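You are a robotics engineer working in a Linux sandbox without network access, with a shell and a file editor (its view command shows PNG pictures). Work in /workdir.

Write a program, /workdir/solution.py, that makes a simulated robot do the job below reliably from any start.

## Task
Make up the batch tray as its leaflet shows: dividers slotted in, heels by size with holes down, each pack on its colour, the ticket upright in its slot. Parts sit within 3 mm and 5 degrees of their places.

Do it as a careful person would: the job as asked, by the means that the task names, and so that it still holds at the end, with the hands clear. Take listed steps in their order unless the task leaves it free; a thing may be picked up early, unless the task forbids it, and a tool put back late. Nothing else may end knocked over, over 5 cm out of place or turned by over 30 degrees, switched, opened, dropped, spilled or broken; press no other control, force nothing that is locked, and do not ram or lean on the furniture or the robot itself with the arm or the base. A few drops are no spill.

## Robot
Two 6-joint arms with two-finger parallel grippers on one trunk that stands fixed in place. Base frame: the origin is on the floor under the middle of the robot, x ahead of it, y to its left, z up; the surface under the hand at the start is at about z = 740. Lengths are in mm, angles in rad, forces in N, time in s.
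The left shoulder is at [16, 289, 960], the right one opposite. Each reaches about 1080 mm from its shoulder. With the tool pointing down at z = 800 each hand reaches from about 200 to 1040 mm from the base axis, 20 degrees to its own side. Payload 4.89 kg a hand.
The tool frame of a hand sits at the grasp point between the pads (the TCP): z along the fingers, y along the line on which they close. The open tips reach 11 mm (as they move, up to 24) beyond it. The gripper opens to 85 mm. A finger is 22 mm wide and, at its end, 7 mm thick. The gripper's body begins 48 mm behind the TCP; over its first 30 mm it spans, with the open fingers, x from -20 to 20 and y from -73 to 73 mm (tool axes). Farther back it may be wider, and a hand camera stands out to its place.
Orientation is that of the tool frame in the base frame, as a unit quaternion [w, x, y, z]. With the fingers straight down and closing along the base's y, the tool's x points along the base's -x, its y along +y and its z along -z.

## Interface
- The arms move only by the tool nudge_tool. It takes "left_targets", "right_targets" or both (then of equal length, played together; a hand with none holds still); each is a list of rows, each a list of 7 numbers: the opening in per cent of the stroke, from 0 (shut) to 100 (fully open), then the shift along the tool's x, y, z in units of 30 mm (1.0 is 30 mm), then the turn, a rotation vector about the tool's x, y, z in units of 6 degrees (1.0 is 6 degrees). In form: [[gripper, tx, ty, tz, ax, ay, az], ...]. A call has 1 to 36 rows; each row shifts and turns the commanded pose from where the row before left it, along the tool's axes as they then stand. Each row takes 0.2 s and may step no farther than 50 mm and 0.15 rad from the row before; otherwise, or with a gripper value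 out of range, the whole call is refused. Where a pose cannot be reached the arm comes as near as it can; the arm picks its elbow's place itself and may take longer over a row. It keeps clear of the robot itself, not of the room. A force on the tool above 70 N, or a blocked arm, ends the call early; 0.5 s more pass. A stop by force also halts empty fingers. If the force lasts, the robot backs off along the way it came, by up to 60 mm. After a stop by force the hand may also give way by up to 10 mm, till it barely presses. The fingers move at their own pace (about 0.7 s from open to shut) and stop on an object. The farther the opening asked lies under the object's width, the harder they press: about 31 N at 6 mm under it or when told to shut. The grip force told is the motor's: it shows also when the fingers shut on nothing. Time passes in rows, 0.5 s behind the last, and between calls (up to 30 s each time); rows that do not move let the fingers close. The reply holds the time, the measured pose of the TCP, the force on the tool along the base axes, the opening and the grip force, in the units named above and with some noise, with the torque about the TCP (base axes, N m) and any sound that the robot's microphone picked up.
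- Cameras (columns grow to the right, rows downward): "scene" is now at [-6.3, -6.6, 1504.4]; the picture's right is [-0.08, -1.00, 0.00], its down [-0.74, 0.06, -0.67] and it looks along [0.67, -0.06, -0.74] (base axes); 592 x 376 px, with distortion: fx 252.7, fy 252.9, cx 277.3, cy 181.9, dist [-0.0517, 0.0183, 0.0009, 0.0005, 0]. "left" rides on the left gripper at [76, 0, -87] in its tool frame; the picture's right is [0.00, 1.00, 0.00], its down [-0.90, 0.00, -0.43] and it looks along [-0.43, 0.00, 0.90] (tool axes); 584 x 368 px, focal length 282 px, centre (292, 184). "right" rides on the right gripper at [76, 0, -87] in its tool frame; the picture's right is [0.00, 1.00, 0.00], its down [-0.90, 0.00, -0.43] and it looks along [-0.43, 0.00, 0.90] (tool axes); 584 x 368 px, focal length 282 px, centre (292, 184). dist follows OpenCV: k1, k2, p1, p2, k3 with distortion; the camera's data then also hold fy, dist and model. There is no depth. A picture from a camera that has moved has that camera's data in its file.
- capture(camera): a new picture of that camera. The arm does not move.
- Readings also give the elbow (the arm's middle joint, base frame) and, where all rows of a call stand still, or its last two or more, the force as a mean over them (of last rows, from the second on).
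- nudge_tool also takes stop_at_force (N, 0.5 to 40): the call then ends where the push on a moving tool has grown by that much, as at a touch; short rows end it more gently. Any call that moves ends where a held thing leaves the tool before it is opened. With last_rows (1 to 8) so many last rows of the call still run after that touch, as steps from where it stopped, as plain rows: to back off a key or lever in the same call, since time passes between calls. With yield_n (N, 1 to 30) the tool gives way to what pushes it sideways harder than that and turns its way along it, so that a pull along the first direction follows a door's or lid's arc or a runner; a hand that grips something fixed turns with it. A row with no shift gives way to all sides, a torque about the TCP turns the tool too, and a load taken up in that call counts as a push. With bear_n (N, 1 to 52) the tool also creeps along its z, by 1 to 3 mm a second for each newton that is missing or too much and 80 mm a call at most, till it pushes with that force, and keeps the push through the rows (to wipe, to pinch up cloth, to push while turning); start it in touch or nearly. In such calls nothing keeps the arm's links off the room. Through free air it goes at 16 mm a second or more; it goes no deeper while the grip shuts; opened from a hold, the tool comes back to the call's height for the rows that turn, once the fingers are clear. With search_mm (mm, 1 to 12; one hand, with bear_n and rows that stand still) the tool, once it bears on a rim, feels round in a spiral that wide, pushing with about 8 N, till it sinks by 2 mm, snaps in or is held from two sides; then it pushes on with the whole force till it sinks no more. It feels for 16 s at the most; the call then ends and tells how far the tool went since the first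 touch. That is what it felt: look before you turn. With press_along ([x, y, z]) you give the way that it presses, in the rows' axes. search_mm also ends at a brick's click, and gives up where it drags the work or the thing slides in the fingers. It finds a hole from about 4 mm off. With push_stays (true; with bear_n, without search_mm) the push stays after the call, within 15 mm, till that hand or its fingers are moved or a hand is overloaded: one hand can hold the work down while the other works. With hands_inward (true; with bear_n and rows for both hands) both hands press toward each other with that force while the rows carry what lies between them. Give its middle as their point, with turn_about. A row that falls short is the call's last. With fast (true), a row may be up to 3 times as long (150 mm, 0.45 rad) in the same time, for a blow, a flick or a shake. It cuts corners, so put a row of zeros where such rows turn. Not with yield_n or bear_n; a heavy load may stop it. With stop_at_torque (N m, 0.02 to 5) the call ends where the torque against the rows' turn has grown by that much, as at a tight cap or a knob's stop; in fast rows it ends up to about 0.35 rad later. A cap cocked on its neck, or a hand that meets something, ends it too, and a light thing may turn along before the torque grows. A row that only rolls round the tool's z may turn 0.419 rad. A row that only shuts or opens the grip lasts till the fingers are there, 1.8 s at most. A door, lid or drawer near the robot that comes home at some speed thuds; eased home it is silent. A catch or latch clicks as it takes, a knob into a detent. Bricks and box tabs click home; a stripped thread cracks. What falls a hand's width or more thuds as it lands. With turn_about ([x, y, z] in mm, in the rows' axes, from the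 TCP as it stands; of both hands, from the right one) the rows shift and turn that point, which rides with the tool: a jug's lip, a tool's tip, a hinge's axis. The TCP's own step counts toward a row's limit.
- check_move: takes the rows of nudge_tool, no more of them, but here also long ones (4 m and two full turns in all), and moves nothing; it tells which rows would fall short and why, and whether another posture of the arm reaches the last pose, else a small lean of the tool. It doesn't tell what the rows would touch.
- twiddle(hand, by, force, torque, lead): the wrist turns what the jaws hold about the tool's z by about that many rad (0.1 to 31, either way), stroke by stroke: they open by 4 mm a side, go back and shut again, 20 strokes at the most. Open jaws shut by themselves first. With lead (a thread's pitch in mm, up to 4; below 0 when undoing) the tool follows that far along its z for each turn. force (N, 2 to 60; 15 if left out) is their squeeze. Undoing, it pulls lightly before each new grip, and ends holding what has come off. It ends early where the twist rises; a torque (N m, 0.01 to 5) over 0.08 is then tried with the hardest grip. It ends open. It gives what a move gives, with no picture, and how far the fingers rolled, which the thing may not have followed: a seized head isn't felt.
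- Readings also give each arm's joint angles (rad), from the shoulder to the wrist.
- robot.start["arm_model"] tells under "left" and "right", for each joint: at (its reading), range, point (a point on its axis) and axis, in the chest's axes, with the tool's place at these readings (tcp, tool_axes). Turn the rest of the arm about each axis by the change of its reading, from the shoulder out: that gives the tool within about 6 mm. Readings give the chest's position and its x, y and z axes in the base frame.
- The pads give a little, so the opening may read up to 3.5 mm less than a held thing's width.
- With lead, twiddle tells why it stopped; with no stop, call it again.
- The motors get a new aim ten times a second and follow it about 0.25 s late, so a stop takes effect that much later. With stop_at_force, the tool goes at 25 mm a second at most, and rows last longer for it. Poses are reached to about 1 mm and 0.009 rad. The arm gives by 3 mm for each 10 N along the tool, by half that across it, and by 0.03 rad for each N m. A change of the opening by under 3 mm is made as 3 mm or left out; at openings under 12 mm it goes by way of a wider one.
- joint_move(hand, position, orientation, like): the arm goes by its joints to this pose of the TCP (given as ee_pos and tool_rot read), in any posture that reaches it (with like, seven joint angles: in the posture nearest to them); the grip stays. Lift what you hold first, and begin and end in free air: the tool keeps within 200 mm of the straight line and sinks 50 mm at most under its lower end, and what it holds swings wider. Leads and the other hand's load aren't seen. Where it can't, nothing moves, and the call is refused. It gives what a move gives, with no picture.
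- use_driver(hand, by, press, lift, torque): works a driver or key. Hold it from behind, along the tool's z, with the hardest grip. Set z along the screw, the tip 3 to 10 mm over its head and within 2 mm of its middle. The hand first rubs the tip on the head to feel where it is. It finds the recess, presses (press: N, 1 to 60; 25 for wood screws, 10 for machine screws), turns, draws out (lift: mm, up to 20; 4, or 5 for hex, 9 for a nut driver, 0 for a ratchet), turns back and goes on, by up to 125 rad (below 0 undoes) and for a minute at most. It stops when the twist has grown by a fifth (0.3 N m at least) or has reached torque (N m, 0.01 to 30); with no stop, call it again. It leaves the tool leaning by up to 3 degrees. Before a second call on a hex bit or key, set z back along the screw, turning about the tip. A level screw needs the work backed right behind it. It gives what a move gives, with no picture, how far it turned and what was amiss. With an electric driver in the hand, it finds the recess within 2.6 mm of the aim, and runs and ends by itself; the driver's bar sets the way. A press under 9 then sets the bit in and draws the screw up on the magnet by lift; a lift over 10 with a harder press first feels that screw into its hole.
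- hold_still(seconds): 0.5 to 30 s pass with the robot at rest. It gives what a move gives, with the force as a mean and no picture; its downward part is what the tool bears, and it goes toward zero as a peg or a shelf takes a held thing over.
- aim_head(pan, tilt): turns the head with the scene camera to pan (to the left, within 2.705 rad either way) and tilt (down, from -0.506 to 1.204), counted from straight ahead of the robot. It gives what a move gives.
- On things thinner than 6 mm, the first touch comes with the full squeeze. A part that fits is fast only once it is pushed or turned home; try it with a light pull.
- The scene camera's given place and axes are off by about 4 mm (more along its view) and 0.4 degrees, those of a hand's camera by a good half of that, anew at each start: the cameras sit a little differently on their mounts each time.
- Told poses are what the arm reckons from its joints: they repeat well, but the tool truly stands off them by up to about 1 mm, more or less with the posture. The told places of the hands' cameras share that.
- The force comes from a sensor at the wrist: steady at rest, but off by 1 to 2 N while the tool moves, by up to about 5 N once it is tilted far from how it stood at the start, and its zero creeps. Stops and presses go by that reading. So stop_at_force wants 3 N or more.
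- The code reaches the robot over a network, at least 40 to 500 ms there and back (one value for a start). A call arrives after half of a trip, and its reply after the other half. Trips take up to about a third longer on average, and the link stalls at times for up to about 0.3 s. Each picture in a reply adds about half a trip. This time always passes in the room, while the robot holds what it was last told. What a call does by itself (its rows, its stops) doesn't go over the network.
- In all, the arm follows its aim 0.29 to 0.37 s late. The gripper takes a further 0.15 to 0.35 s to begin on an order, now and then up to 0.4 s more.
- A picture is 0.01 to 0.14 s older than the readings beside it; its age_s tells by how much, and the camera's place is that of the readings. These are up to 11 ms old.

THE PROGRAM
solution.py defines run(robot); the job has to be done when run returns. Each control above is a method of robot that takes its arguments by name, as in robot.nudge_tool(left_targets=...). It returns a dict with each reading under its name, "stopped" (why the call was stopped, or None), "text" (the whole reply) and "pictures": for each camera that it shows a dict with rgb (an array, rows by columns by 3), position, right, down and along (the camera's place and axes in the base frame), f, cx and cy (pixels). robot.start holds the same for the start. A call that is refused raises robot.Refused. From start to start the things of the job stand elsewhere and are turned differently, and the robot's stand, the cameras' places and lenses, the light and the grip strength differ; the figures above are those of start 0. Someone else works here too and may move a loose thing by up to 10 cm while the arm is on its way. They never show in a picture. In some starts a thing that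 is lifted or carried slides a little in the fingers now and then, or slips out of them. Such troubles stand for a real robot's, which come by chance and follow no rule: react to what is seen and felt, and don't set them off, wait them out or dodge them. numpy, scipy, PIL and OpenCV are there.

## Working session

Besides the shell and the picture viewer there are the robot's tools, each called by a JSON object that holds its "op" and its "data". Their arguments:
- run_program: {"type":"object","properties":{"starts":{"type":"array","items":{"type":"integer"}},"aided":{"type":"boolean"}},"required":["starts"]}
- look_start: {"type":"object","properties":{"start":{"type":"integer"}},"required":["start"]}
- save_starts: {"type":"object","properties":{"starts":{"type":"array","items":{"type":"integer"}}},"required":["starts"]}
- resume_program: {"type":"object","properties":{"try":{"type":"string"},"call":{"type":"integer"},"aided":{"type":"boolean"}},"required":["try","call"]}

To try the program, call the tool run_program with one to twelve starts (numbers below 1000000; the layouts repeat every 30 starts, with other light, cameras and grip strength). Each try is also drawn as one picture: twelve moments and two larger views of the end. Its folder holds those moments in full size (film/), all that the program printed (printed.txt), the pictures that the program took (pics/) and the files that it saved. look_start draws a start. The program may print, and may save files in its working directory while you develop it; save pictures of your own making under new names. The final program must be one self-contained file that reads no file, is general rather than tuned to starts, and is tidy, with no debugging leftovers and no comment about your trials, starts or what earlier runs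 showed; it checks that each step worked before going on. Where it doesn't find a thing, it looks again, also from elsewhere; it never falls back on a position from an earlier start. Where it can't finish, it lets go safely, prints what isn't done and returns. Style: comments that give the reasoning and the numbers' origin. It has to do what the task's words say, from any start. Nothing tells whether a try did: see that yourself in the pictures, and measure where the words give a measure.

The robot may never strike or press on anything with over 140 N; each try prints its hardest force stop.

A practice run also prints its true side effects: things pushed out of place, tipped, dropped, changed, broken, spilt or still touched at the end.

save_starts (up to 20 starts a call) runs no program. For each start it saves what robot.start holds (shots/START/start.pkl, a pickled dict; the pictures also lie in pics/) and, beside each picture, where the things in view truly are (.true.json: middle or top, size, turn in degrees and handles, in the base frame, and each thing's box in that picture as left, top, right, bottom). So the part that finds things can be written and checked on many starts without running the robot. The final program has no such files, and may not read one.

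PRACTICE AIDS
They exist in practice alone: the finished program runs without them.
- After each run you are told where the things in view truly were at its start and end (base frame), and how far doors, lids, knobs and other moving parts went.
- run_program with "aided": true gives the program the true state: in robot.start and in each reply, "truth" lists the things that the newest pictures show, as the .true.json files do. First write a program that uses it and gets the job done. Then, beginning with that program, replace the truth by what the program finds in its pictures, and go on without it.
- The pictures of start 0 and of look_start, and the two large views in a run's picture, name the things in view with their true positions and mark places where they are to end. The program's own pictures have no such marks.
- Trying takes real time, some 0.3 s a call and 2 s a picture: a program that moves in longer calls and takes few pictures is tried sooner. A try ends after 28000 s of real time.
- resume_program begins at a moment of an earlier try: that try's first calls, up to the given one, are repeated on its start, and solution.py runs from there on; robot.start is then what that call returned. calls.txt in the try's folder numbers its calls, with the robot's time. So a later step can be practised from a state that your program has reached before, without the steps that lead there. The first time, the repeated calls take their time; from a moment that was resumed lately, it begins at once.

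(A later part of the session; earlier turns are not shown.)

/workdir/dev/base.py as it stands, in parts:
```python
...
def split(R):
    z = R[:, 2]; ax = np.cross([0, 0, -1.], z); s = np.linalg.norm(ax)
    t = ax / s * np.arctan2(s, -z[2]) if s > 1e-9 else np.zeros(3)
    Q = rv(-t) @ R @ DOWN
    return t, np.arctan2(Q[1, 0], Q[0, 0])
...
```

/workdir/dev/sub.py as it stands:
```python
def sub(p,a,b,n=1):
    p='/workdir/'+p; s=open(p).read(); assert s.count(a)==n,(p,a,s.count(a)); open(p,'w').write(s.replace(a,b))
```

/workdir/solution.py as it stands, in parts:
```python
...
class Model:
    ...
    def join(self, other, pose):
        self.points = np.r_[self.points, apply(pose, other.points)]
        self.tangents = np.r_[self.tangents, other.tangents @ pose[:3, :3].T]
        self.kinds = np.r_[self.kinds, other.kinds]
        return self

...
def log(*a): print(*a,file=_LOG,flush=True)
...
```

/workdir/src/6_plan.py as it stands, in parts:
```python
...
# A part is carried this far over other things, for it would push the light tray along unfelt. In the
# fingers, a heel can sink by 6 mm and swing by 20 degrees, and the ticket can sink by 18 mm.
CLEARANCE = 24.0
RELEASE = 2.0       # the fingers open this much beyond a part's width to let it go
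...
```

{"op": "run_program", "data": {"starts": [3042,3021,3023,3037,3041,3044,3049,1028], "aided": true}}

```text
start 3042: the program ran to its end; ended at 639 s after 303 calls; force stops 0; side effects: none; picture: runs/072_start3042/film.png
truly, at the start (base frame, mm): wooden batch tray middle [692.0, 11.0, 754.0], turned -89.0 degrees; small bare heel middle [551.0, -490.0, 748.0], turned -26.0 degrees; small bare heel middle [867.0, 407.0, 748.0], turned -167.0 degrees; banded pack of grey covers middle [577.0, -370.0, 751.0], turned -94.0 degrees; medium bare heel middle [579.0, 417.0, 749.0], turned -51.0 degrees; medium bare heel middle [671.0, -474.0, 749.0], turned -143.0 degrees; banded pack of white covers middle [752.0, -200.0, 751.0], turned -179.0 degrees; large bare heel middle [802.0, -429.0, 751.0], turned 24.0 degrees; large bare heel middle [672.0, 420.0, 751.0], turned -49.0 degrees; banded pack of red covers middle [682.0, -322.0, 751.0], turned -70.0 degrees; long divider middle [697.0, 313.0, 757.0], turned 2.0 degrees; short divider middle [699.0, 253.0, 757.0], turned 2.0 degrees; long divider middle [698.0, 283.0, 757.0], turned 2.0 degrees; short divider middle [700.0, 223.0, 757.0], turned 2.0 degrees; yellow batch ticket middle [864.0, 165.0, 775.0], turned -86.0 degrees; divider rack middle [698.0, 268.0, 747.0], turned -88.0 degrees
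truly, at the end (base frame, mm): wooden batch tray middle [692.0, 14.0, 754.0], turned -89.0 degrees; small bare heel middle [606.0, 48.0, 754.0], turned -89.0 degrees; small bare heel middle [606.0, 131.0, 754.0], turned -89.0 degrees; banded pack of grey covers middle [607.0, -70.0, 757.0], turned -89.0 degrees; medium bare heel middle [684.0, 132.0, 756.0], turned -89.0 degrees; medium bare heel middle [684.0, 51.0, 756.0], turned -89.0 degrees; banded pack of white covers middle [686.0, -69.0, 757.0], turned -90.0 degrees; large bare heel middle [761.0, 53.0, 757.0], turned -91.0 degrees; large bare heel middle [761.0, 132.0, 757.0], turned -88.0 degrees; banded pack of red covers middle [763.0, -68.0, 757.0], turned -90.0 degrees; long divider middle [724.0, 14.0, 757.0], turned -89.0 degrees; short divider middle [683.0, 91.0, 757.0], turned 1.0 degrees; long divider middle [645.0, 13.0, 757.0], turned -89.0 degrees; short divider middle [684.0, 10.0, 757.0], turned 1.0 degrees; yellow batch ticket middle [818.0, -67.0, 779.0], turned -89.0 degrees; feed plate middle [660.0, -560.0, 761.0], turned 0.0 degrees
The ticket did not go in.
The tray is made up, and every part was seen in its place.

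start 3021: the program ran to its end; ended at 761 s after 356 calls; force stops 0; side effects: none; picture: runs/072_start3021/film.png
truly, at the start (base frame, mm): wooden batch tray middle [777.0, 115.0, 754.0], turned -90.0 degrees; small bare heel middle [670.0, -368.0, 748.0], turned -94.0 degrees; small bare heel middle [884.0, 485.0, 748.0], turned -121.0 degrees; banded pack of grey covers middle [697.0, -191.0, 751.0], turned -99.0 degrees; medium bare heel middle [666.0, 516.0, 749.0], turned 136.0 degrees; medium bare heel middle [811.0, -333.0, 749.0], turned -165.0 degrees; banded pack of white covers middle [964.0, -221.0, 751.0], turned 27.0 degrees; large bare heel middle [990.0, -328.0, 751.0], turned 40.0 degrees; large bare heel middle [776.0, 462.0, 751.0], turned 41.0 degrees; banded pack of red covers middle [821.0, -191.0, 751.0], turned -99.0 degrees; long divider middle [805.0, 400.0, 757.0], turned 0.0 degrees; short divider middle [805.0, 340.0, 757.0], turned 0.0 degrees; long divider middle [805.0, 370.0, 757.0], turned 0.0 degrees; short divider middle [805.0, 310.0, 757.0], turned 0.0 degrees; yellow batch ticket middle [951.0, 156.0, 775.0], turned -87.0 degrees; divider rack middle [805.0, 355.0, 747.0], turned -90.0 degrees
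truly, at the end (base frame, mm): wooden batch tray middle [778.0, 118.0, 754.0], turned -89.0 degrees; small bare heel middle [693.0, 155.0, 754.0], turned -89.0 degrees; small bare heel middle [691.0, 236.0, 754.0], turned -89.0 degrees; banded pack of grey covers middle [694.0, 36.0, 757.0], turned -90.0 degrees; medium bare heel middle [768.0, 237.0, 756.0], turned -88.0 degrees; medium bare heel middle [770.0, 156.0, 756.0], turned -89.0 degrees; banded pack of white covers middle [772.0, 37.0, 757.0], turned -90.0 degrees; large bare heel middle [848.0, 156.0, 757.0], turned -89.0 degrees; large bare heel middle [847.0, 238.0, 757.0], turned -90.0 degrees; banded pack of red covers middle [851.0, 38.0, 757.0], turned -89.0 degrees; long divider middle [810.0, 119.0, 757.0], turned -89.0 degrees; short divider middle [770.0, 196.0, 757.0], turned 1.0 degrees; long divider middle [732.0, 118.0, 757.0], turned -89.0 degrees; short divider middle [771.0, 114.0, 757.0], turned 1.0 degrees; yellow batch ticket middle [904.0, 38.0, 779.0], turned -89.0 degrees; star nut middle [663.0, -600.0, 749.0], turned -90.0 degrees
Trying again, as the white pack is not where it should be.
The tray is made up, and every part was seen in its place.

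start 3023: the program ran to its end; ended at 628 s after 291 calls; force stops 0; side effects: none; picture: runs/072_start3023/film.png
truly, at the start (base frame, mm): wooden batch tray middle [608.0, 38.0, 754.0], turned -92.0 degrees; small bare heel middle [518.0, -322.0, 748.0], turned 54.0 degrees; small bare heel middle [741.0, 425.0, 748.0], turned -78.0 degrees; banded pack of grey covers middle [523.0, -210.0, 751.0], turned -19.0 degrees; medium bare heel middle [569.0, 517.0, 749.0], turned -93.0 degrees; medium bare heel middle [692.0, -413.0, 749.0], turned 155.0 degrees; banded pack of white covers middle [762.0, -220.0, 751.0], turned 179.0 degrees; large bare heel middle [806.0, -362.0, 751.0], turned -180.0 degrees; large bare heel middle [645.0, 425.0, 751.0], turned -75.0 degrees; banded pack of red covers middle [643.0, -259.0, 751.0], turned -84.0 degrees; long divider middle [646.0, 353.0, 757.0], turned 5.0 degrees; short divider middle [651.0, 293.0, 757.0], turned 5.0 degrees; long divider middle [648.0, 323.0, 757.0], turned 5.0 degrees; short divider middle [654.0, 263.0, 757.0], turned 5.0 degrees; yellow batch ticket middle [819.0, 78.0, 775.0], turned -94.0 degrees; feed plate middle [610.0, -510.0, 761.0], turned 0.0 degrees
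truly, at the end (base frame, mm): wooden batch tray middle [608.0, 38.0, 754.0], turned -92.0 degrees; small bare heel middle [525.0, 79.0, 754.0], turned -92.0 degrees; small bare heel middle [528.0, 161.0, 754.0], turned -93.0 degrees; banded pack of grey covers middle [520.0, -41.0, 757.0], turned -92.0 degrees; medium bare heel middle [606.0, 157.0, 756.0], turned -93.0 degrees; medium bare heel middle [603.0, 75.0, 756.0], turned -93.0 degrees; banded pack of white covers middle [597.0, -43.0, 757.0], turned -92.0 degrees; large bare heel middle [680.0, 72.0, 757.0], turned -93.0 degrees; large bare heel middle [684.0, 154.0, 757.0], turned -93.0 degrees; banded pack of red covers middle [675.0, -47.0, 757.0], turned -93.0 degrees; long divider middle [640.0, 37.0, 757.0], turned -92.0 degrees; short divider middle [605.0, 116.0, 757.0], turned -2.0 degrees; long divider middle [563.0, 40.0, 757.0], turned -92.0 degrees; short divider middle [601.0, 34.0, 757.0], turned -2.0 degrees; yellow batch ticket middle [730.0, -49.0, 779.0], turned -92.0 degrees; star nut middle [513.0, -650.0, 749.0], turned -90.0 degrees
The tray is made up, and every part was seen in its place.

start 3037: the program ran to its end; ended at 669 s after 312 calls; force stops 0; side effects: none; picture: runs/072_start3037/film.png
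truly, at the start (base frame, mm): wooden batch tray middle [590.0, -23.0, 754.0], turned -89.0 degrees; small bare heel middle [522.0, -466.0, 748.0], turned -124.0 degrees; small bare heel middle [726.0, 365.0, 748.0], turned -138.0 degrees; banded pack of grey covers middle [697.0, -269.0, 751.0], turned -7.0 degrees; medium bare heel middle [526.0, 392.0, 749.0], turned 55.0 degrees; medium bare heel middle [655.0, -391.0, 749.0], turned 89.0 degrees; banded pack of white covers middle [839.0, -344.0, 751.0], turned -102.0 degrees; large bare heel middle [746.0, -414.0, 751.0], turned 96.0 degrees; large bare heel middle [632.0, 410.0, 751.0], turned -5.0 degrees; banded pack of red covers middle [538.0, -281.0, 751.0], turned -175.0 degrees; long divider middle [624.0, 294.0, 757.0], turned -3.0 degrees; short divider middle [620.0, 234.0, 757.0], turned -3.0 degrees; long divider middle [622.0, 264.0, 757.0], turned -3.0 degrees; short divider middle [619.0, 204.0, 757.0], turned -3.0 degrees; yellow batch ticket middle [767.0, 116.0, 775.0], turned -77.0 degrees; divider rack middle [621.0, 249.0, 747.0], turned -93.0 degrees
truly, at the end (base frame, mm): wooden batch tray middle [589.0, -19.0, 754.0], turned -88.0 degrees; small bare heel middle [504.0, 15.0, 754.0], turned -88.0 degrees; small bare heel middle [501.0, 97.0, 754.0], turned -89.0 degrees; banded pack of grey covers middle [506.0, -104.0, 757.0], turned -88.0 degrees; medium bare heel middle [579.0, 98.0, 756.0], turned -88.0 degrees; medium bare heel middle [580.0, 16.0, 756.0], turned -89.0 degrees; banded pack of white covers middle [585.0, -102.0, 757.0], turned -89.0 degrees; large bare heel middle [657.0, 101.0, 757.0], turned -89.0 degrees; large bare heel middle [659.0, 19.0, 757.0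], turned -89.0 degrees; banded pack of red covers middle [662.0, -101.0, 757.0], turned -89.0 degrees; long divider middle [621.0, -19.0, 757.0], turned -89.0 degrees; short divider middle [580.0, 58.0, 757.0], turned 2.0 degrees; long divider middle [543.0, -21.0, 757.0], turned -88.0 degrees; short divider middle [582.0, -24.0, 757.0], turned 2.0 degrees; yellow batch ticket middle [717.0, -99.0, 779.0], turned -88.0 degrees; address label middle [653.0, 535.0, 815.0], turned -90.0 degrees
The long divider did not go in.
The short divider did not go in.
The tray is made up, and every part was seen in its place.

start 3041: the program ran to its end; ended at 754 s after 332 calls; force stops 0; side effects: none; picture: runs/072_start3041/film.png
truly, at the start (base frame, mm): wooden batch tray middle [644.0, 65.0, 754.0], turned -90.0 degrees; small bare heel middle [518.0, -321.0, 748.0], turned -115.0 degrees; small bare heel middle [807.0, 414.0, 748.0], turned 22.0 degrees; banded pack of grey covers middle [553.0, -193.0, 751.0], turned 38.0 degrees; medium bare heel middle [573.0, 463.0, 749.0], turned 12.0 degrees; medium bare heel middle [524.0, -418.0, 749.0], turned -53.0 degrees; banded pack of white covers middle [870.0, -255.0, 751.0], turned 103.0 degrees; large bare heel middle [807.0, -398.0, 751.0], turned 40.0 degrees; large bare heel middle [666.0, 448.0, 751.0], turned 40.0 degrees; banded pack of red covers middle [713.0, -210.0, 751.0], turned -77.0 degrees; long divider middle [655.0, 350.0, 757.0], turned 0.0 degrees; short divider middle [655.0, 290.0, 757.0], turned 0.0 degrees; long divider middle [655.0, 320.0, 757.0], turned 0.0 degrees; short divider middle [655.0, 260.0, 757.0], turned 0.0 degrees; yellow batch ticket middle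 [826.0, 112.0, 775.0], turned -74.0 degrees; divider rack middle [655.0, 305.0, 747.0], turned -90.0 degrees
truly, at the end (base frame, mm): wooden batch tray middle [643.0, 67.0, 754.0], turned -89.0 degrees; small bare heel middle [558.0, 104.0, 754.0], turned -90.0 degrees; small bare heel middle [556.0, 186.0, 754.0], turned -89.0 degrees; banded pack of grey covers middle [558.0, -16.0, 757.0], turned -90.0 degrees; medium bare heel middle [633.0, 186.0, 756.0], turned -90.0 degrees; medium bare heel middle [635.0, 103.0, 756.0], turned -90.0 degrees; banded pack of white covers middle [637.0, -15.0, 757.0], turned -91.0 degrees; large bare heel middle [714.0, 106.0, 757.0], turned -89.0 degrees; large bare heel middle [712.0, 187.0, 757.0], turned -88.0 degrees; banded pack of red covers middle [716.0, -12.0, 757.0], turned -90.0 degrees; long divider middle [675.0, 68.0, 757.0], turned -89.0 degrees; short divider middle [635.0, 145.0, 757.0], turned 1.0 degrees; long divider middle [597.0, 67.0, 757.0], turned -89.0 degrees; short divider middle [636.0, 63.0, 757.0], turned 1.0 degrees; yellow batch ticket middle [769.0, -13.0, 779.0], turned -89.0 degrees; star nut middle [513.0, -650.0, 749.0], turned -90.0 degrees
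Trying again, as the fingers did not get hold of the large heel.
The ticket did not go in.
The tray is made up, and every part was seen in its place.

start 3044: the program ran to its end; ended at 739 s after 322 calls; force stops 0; side effects: none; picture: runs/072_start3044/film.png
truly, at the start (base frame, mm): wooden batch tray middle [639.0, 44.0, 754.0], turned -89.0 degrees; small bare heel middle [506.0, -213.0, 748.0], turned -112.0 degrees; small bare heel middle [739.0, 471.0, 748.0], turned 69.0 degrees; banded pack of grey covers middle [830.0, -181.0, 751.0], turned 95.0 degrees; medium bare heel middle [520.0, 493.0, 749.0], turned 78.0 degrees; medium bare heel middle [585.0, -368.0, 749.0], turned -160.0 degrees; banded pack of white covers middle [734.0, -259.0, 751.0], turned -94.0 degrees; large bare heel middle [800.0, -379.0, 751.0], turned 170.0 degrees; large bare heel middle [646.0, 476.0, 751.0], turned -17.0 degrees; banded pack of red covers middle [620.0, -218.0, 751.0], turned -133.0 degrees; long divider middle [724.0, 361.0, 757.0], turned 6.0 degrees; short divider middle [730.0, 302.0, 757.0], turned 6.0 degrees; long divider middle [727.0, 332.0, 757.0], turned 6.0 degrees; short divider middle [733.0, 272.0, 757.0], turned 6.0 degrees; yellow batch ticket middle [855.0, 53.0, 775.0], turned -68.0 degrees; bridge bar middle [770.0, -475.0, 745.0], turned -88.0 degrees
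truly, at the end (base frame, mm): wooden batch tray middle [637.0, 45.0, 754.0], turned -89.0 degrees; small bare heel middle [552.0, 80.0, 754.0], turned -89.0 degrees; small bare heel middle [550.0, 162.0, 754.0], turned -88.0 degrees; banded pack of grey covers middle [554.0, -40.0, 757.0], turned -88.0 degrees; medium bare heel middle [626.0, 164.0, 756.0], turned -89.0 degrees; medium bare heel middle [630.0, 82.0, 756.0], turned -89.0 degrees; banded pack of white covers middle [632.0, -37.0, 757.0], turned -89.0 degrees; large bare heel middle [706.0, 165.0, 757.0], turned -89.0 degrees; large bare heel middle [707.0, 85.0, 757.0], turned -89.0 degrees; banded pack of red covers middle [709.0, -35.0, 757.0], turned -89.0 degrees; long divider middle [669.0, 45.0, 757.0], turned -89.0 degrees; short divider middle [629.0, 122.0, 757.0], turned 1.0 degrees; long divider middle [592.0, 44.0, 757.0], turned -89.0 degrees; short divider middle [631.0, 41.0, 757.0], turned 1.0 degrees; yellow batch ticket middle [764.0, -34.0, 779.0], turned -89.0 degrees; star nut middle [513.0, -650.0, 749.0], turned -90.0 degrees
The short divider did not go in.
Trying again, as the part has left the fingers.
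Trying again, as the fingers did not get hold of the small heel.
The ticket did not go in.
The tray is made up, and every part was seen in its place.

start 3049: the program ran to its end; ended at 784 s after 314 calls; force stops 0; side effects: none; picture: runs/072_start3049/film.png
truly, at the start (base frame, mm): wooden batch tray middle [778.0, 46.0, 754.0], turned -100.0 degrees; small bare heel middle [684.0, -342.0, 748.0], turned 15.0 degrees; small bare heel middle [1005.0, 426.0, 748.0], turned 47.0 degrees; banded pack of grey covers middle [753.0, -228.0, 751.0], turned -8.0 degrees; medium bare heel middle [676.0, 467.0, 749.0], turned -99.0 degrees; medium bare heel middle [824.0, -322.0, 749.0], turned 74.0 degrees; banded pack of white covers middle [989.0, -33.0, 751.0], turned -94.0 degrees; large bare heel middle [898.0, -210.0, 751.0], turned 66.0 degrees; large bare heel middle [756.0, 439.0, 751.0], turned -157.0 degrees; banded pack of red covers middle [959.0, -346.0, 751.0], turned 7.0 degrees; long divider middle [805.0, 350.0, 757.0], turned 0.0 degrees; short divider middle [805.0, 290.0, 757.0], turned 0.0 degrees; long divider middle [805.0, 320.0, 757.0], turned 0.0 degrees; short divider middle [805.0, 260.0, 757.0], turned 0.0 degrees; yellow batch ticket middle [992.0, 174.0, 775.0], turned -100.0 degrees; divider rack middle [805.0, 305.0, 747.0], turned -90.0 degrees
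truly, at the end (base frame, mm): wooden batch tray middle [775.0, 47.0, 754.0], turned -100.0 degrees; small bare heel middle [699.0, 97.0, 754.0], turned -100.0 degrees; small bare heel middle [712.0, 179.0, 754.0], turned -100.0 degrees; banded pack of grey covers middle [677.0, -19.0, 757.0], turned -100.0 degrees; medium bare heel middle [789.0, 165.0, 756.0], turned -100.0 degrees; medium bare heel middle [775.0, 85.0, 756.0], turned -100.0 degrees; banded pack of white covers middle [754.0, -33.0, 757.0], turned -100.0 degrees; large bare heel middle [852.0, 71.0, 757.0], turned -100.0 degrees; large bare heel middle [866.0, 151.0, 757.0], turned -100.0 degrees; banded pack of red covers middle [830.0, -45.0, 757.0], turned -100.0 degrees; long divider middle [807.0, 41.0, 757.0], turned -100.0 degrees; short divider middle [782.0, 125.0, 757.0], turned -10.0 degrees; long divider middle [731.0, 55.0, 757.0], turned -100.0 degrees; short divider middle [768.0, 44.0, 757.0], turned -10.0 degrees; yellow batch ticket middle [885.0, -55.0, 779.0], turned -99.0 degrees; star nut middle [663.0, -650.0, 749.0], turned -90.0 degrees
The tray is made up, and every part was seen in its place.

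start 1028: the program ran to its end; ended at 707 s after 309 calls; force stops 0; side effects: none; picture: runs/072_start1028/film.png
truly, at the start (base frame, mm): wooden batch tray middle [743.0, 56.0, 754.0], turned -87.0 degrees; small bare heel middle [620.0, -400.0, 748.0], turned -51.0 degrees; small bare heel middle [1016.0, 476.0, 748.0], turned -95.0 degrees; banded pack of grey covers middle [630.0, -228.0, 751.0], turned 9.0 degrees; medium bare heel middle [619.0, 509.0, 749.0], turned -33.0 degrees; medium bare heel middle [726.0, -364.0, 749.0], turned -80.0 degrees; banded pack of white covers middle [877.0, -210.0, 751.0], turned -32.0 degrees; large bare heel middle [822.0, -375.0, 751.0], turned 76.0 degrees; large bare heel middle [780.0, 434.0, 751.0], turned -84.0 degrees; banded pack of red covers middle [751.0, -232.0, 751.0], turned -86.0 degrees; long divider middle [748.0, 352.0, 757.0], turned 1.0 degrees; short divider middle [750.0, 292.0, 757.0], turned 1.0 degrees; long divider middle [749.0, 322.0, 757.0], turned 1.0 degrees; short divider middle [751.0, 262.0, 757.0], turned 1.0 degrees; yellow batch ticket middle [928.0, 36.0, 775.0], turned -96.0 degrees; feed plate middle [710.0, -510.0, 761.0], turned 0.0 degrees
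truly, at the end (base frame, mm): wooden batch tray middle [741.0, 57.0, 754.0], turned -86.0 degrees; small bare heel middle [653.0, 90.0, 754.0], turned -86.0 degrees; small bare heel middle [647.0, 171.0, 754.0], turned -86.0 degrees; banded pack of grey covers middle [660.0, -29.0, 757.0], turned -86.0 degrees; medium bare heel middle [726.0, 175.0, 756.0], turned -86.0 degrees; medium bare heel middle [731.0, 95.0, 756.0], turned -85.0 degrees; banded pack of white covers middle [738.0, -24.0, 757.0], turned -86.0 degrees; large bare heel middle [809.0, 100.0, 757.0], turned -87.0 degrees; large bare heel middle [804.0, 180.0, 757.0], turned -89.0 degrees; banded pack of red covers middle [817.0, -20.0, 757.0], turned -87.0 degrees; long divider middle [772.0, 59.0, 757.0], turned -86.0 degrees; short divider middle [729.0, 135.0, 757.0], turned 4.0 degrees; long divider middle [695.0, 55.0, 757.0], turned -86.0 degrees; short divider middle [734.0, 53.0, 757.0], turned 4.0 degrees; yellow batch ticket middle [871.0, -16.0, 779.0], turned -86.0 degrees; star nut middle [613.0, -650.0, 749.0], turned -90.0 degrees
Trying again, as the part has left the fingers.
Trying again, as the fingers did not get hold of the white pack.
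Trying again, as the part has left the fingers.
The tray is made up, and every part was seen in its place.
```

```bash
cd /workdir && cp dev/solution_072.py solution.py; cat > dev/held.py <<'EOF'
import glob,re,sys,numpy as np
for f in sorted(sum((glob.glob(f'runs/{r}_*/log.txt') for r in sys.argv[1:]),[])):
    k=None; out=[]
    for l in open(f):
        m=re.match(r'(long|short|large|medium|small|red|white|grey|ticket)',l)
        if m: k=m.group(1)
        m=re.match(r'\s+held TRUE-est \[(.*)\] yaw (\S+) tilt (\S+)',l)
        if m and k:
            d=np.array(m.group(1).split(),float)
            if d[2]<-2 or float(m.group(3))>=4: out.append(f'{k} x{d[0]} z{d[2]} t{m.group(3)}')
    print(f[5:-8],'; '.join(out))
EOF
python3 dev/held.py 072; for s in 3042 3041 3044; do echo == $s; sed -n '/^ticket/,$p' runs/072_start$s/log.txt | grep -vE 'picture|stopped|fine|carry|tray 0.[89]' | cut -c1-110 | head -13; done
```

```text
072_start1028 red x3.3 z-3.6 t2
072_start3021 
072_start3023 medium x0.8 z1.3 t4
072_start3037 large x0.2 z-5.6 t13
072_start3041 
072_start3042 ticket x0.5 z-19.5 t0
072_start3044 short x0.1 z-12.1 t1
072_start3049 
== 3042
ticket t=534.1 at [865.38 164.96 747.97   0.     0.   -86.16] off [-231.3    50.48   -4.03    0.      0.      
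  plan Plan left price 6.4 grasp 0.0 to [ 82. 132.  12.   0.]
  look 0.99 [ 0.01 -0.42  0.29] TRUE-est [-0.1 -1.  -0.5] yaw -0.1 tilt 0
  grip 1.6 of 2.0 opening 30 [-0.2, 0.6, 0.7]
  short by 0.3
  held TRUE-est [  0.5  -0.3 -19.5] yaw 0.4 tilt 0
  end in 15.3 [1.0, 0.2, 0.9]
  seated 19.4 [-0.7, 0.5, 0.8]
  upright ticket 0.92 [865.41 164.07 747.83   0.     0.   -85.49]
  found TRUE-est [ 0.  -0.4 -0.3] yaw -0.5 tilt 0
ticket t=582.1 at [865.41 164.07 747.83   0.     0.   -85.49] off [-231.07   50.14   -4.17    0.      0.      
  plan Plan left price 6.4 grasp 0.0 to [ 82. 132.  12.  -0.]
  look 0.99 [ 0.01 -0.35 -0.13] TRUE-est [ 0.  -0.1 -0.3] yaw -0.4 tilt 0
== 3041
ticket t=621.3 at [825.03 111.66 747.93   0.     0.   -73.56] off [-124.11   57.58   -4.07    0.      0.     1
  plan Plan left price 20.1 grasp 14.0 to [ 82. 132.  12.   0.]
  look 0.99 [ 0.01  0.22 -0.01] TRUE-est [-0.1  0.8 -0.4] yaw -0.4 tilt 0
  grip 1.7 of 2.0 opening 30 [-3.5, 0.7, 1.7]
  short by 0.0
  held TRUE-est [ 0.2 -0.2 -0.1] yaw 0.4 tilt 0
  tray 1.0 [-0.47 -0.23  0.13]
  end in 0.4 [-3.6, -0.3, 1.6]
  at wall True -3.4 [-3.1, 0.5, 2.0]
  level True [-3.7, 0.1, 2.7] [0.2, -0.33, 0.34]
  seated 13.4 [-3.9, 0.5, 2.9]
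  seated -0.4 [-1.9, -0.1, 2.3]
  upright ticket 0.98 [826.81 112.1  748.     0.     0.   -73.68]
== 3044
ticket t=627.3 at [855.01  52.49 747.99   0.     0.   -67.67] off [-85.28  92.91  -4.01   0.     0.    21.08]
  plan Plan left price 38.9 grasp 33.6 to [ 82. 132.  12.   0.]
  look 0.75 [-0.01 -0.43  0.2 ] TRUE-est [-0.5  0.6 -0.5] yaw -0.5 tilt 0
  grip 1.7 of 2.0 opening 44 [0.3, 1.7, 2.1]
  short by -0.2
  held TRUE-est [-0.9  0.3 -1.6] yaw -0.2 tilt 0
  end in 8.1 [0.6, 1.6, 2.5]
  seated 2.4 [0.7, 1.4, 3.1]
  upright ticket 0.82 [854.82  53.29 748.01   0.     0.   -68.95]
  tumbled 0.91 [854.6   53.12 748.18   0.02  -0.04 -67.72]
  found TRUE-est [ 0.3  0.1 -0.5] yaw 1.0 tilt 0
ticket t=679.1 at [854.82  53.29 748.01   0.     0.   -68.95] off [-85.28  92.35  -3.99   0.     0.    19.74]
  plan Plan left price 39.0 grasp 33.6 to [ 82. 132.  12.  -0.]
```

```bash
cd /workdir && python3 - <<'EOF'
exec(open('dev/sub.py').read())
sub('src/6_plan.py','''# fingers, a heel can sink by 6 mm and swing by 20 degrees, and the ticket can sink by 18 mm.
CLEARANCE = 24.0''','''# fingers, a heel can sink by 6 mm and swing by 20 degrees, and the ticket sink by its grasp's whole depth.
CLEARANCE = 26.0''')
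EOF
./build.sh final; grep -nE '#DEV|log\(|pickle|open\(|dump\(|truth' solution.py; cp solution.py dev/solution_073.py; python3 -m pyflakes solution.py 2>&1 | head
```

```text
2322 solution.py
994:        red, green, blue = np.moveaxis(np.log(cv2.GaussianBlur(view.image, (0, 0), 0.8) + 8), 2, 0)
python3.13: No module named pyflakes
```

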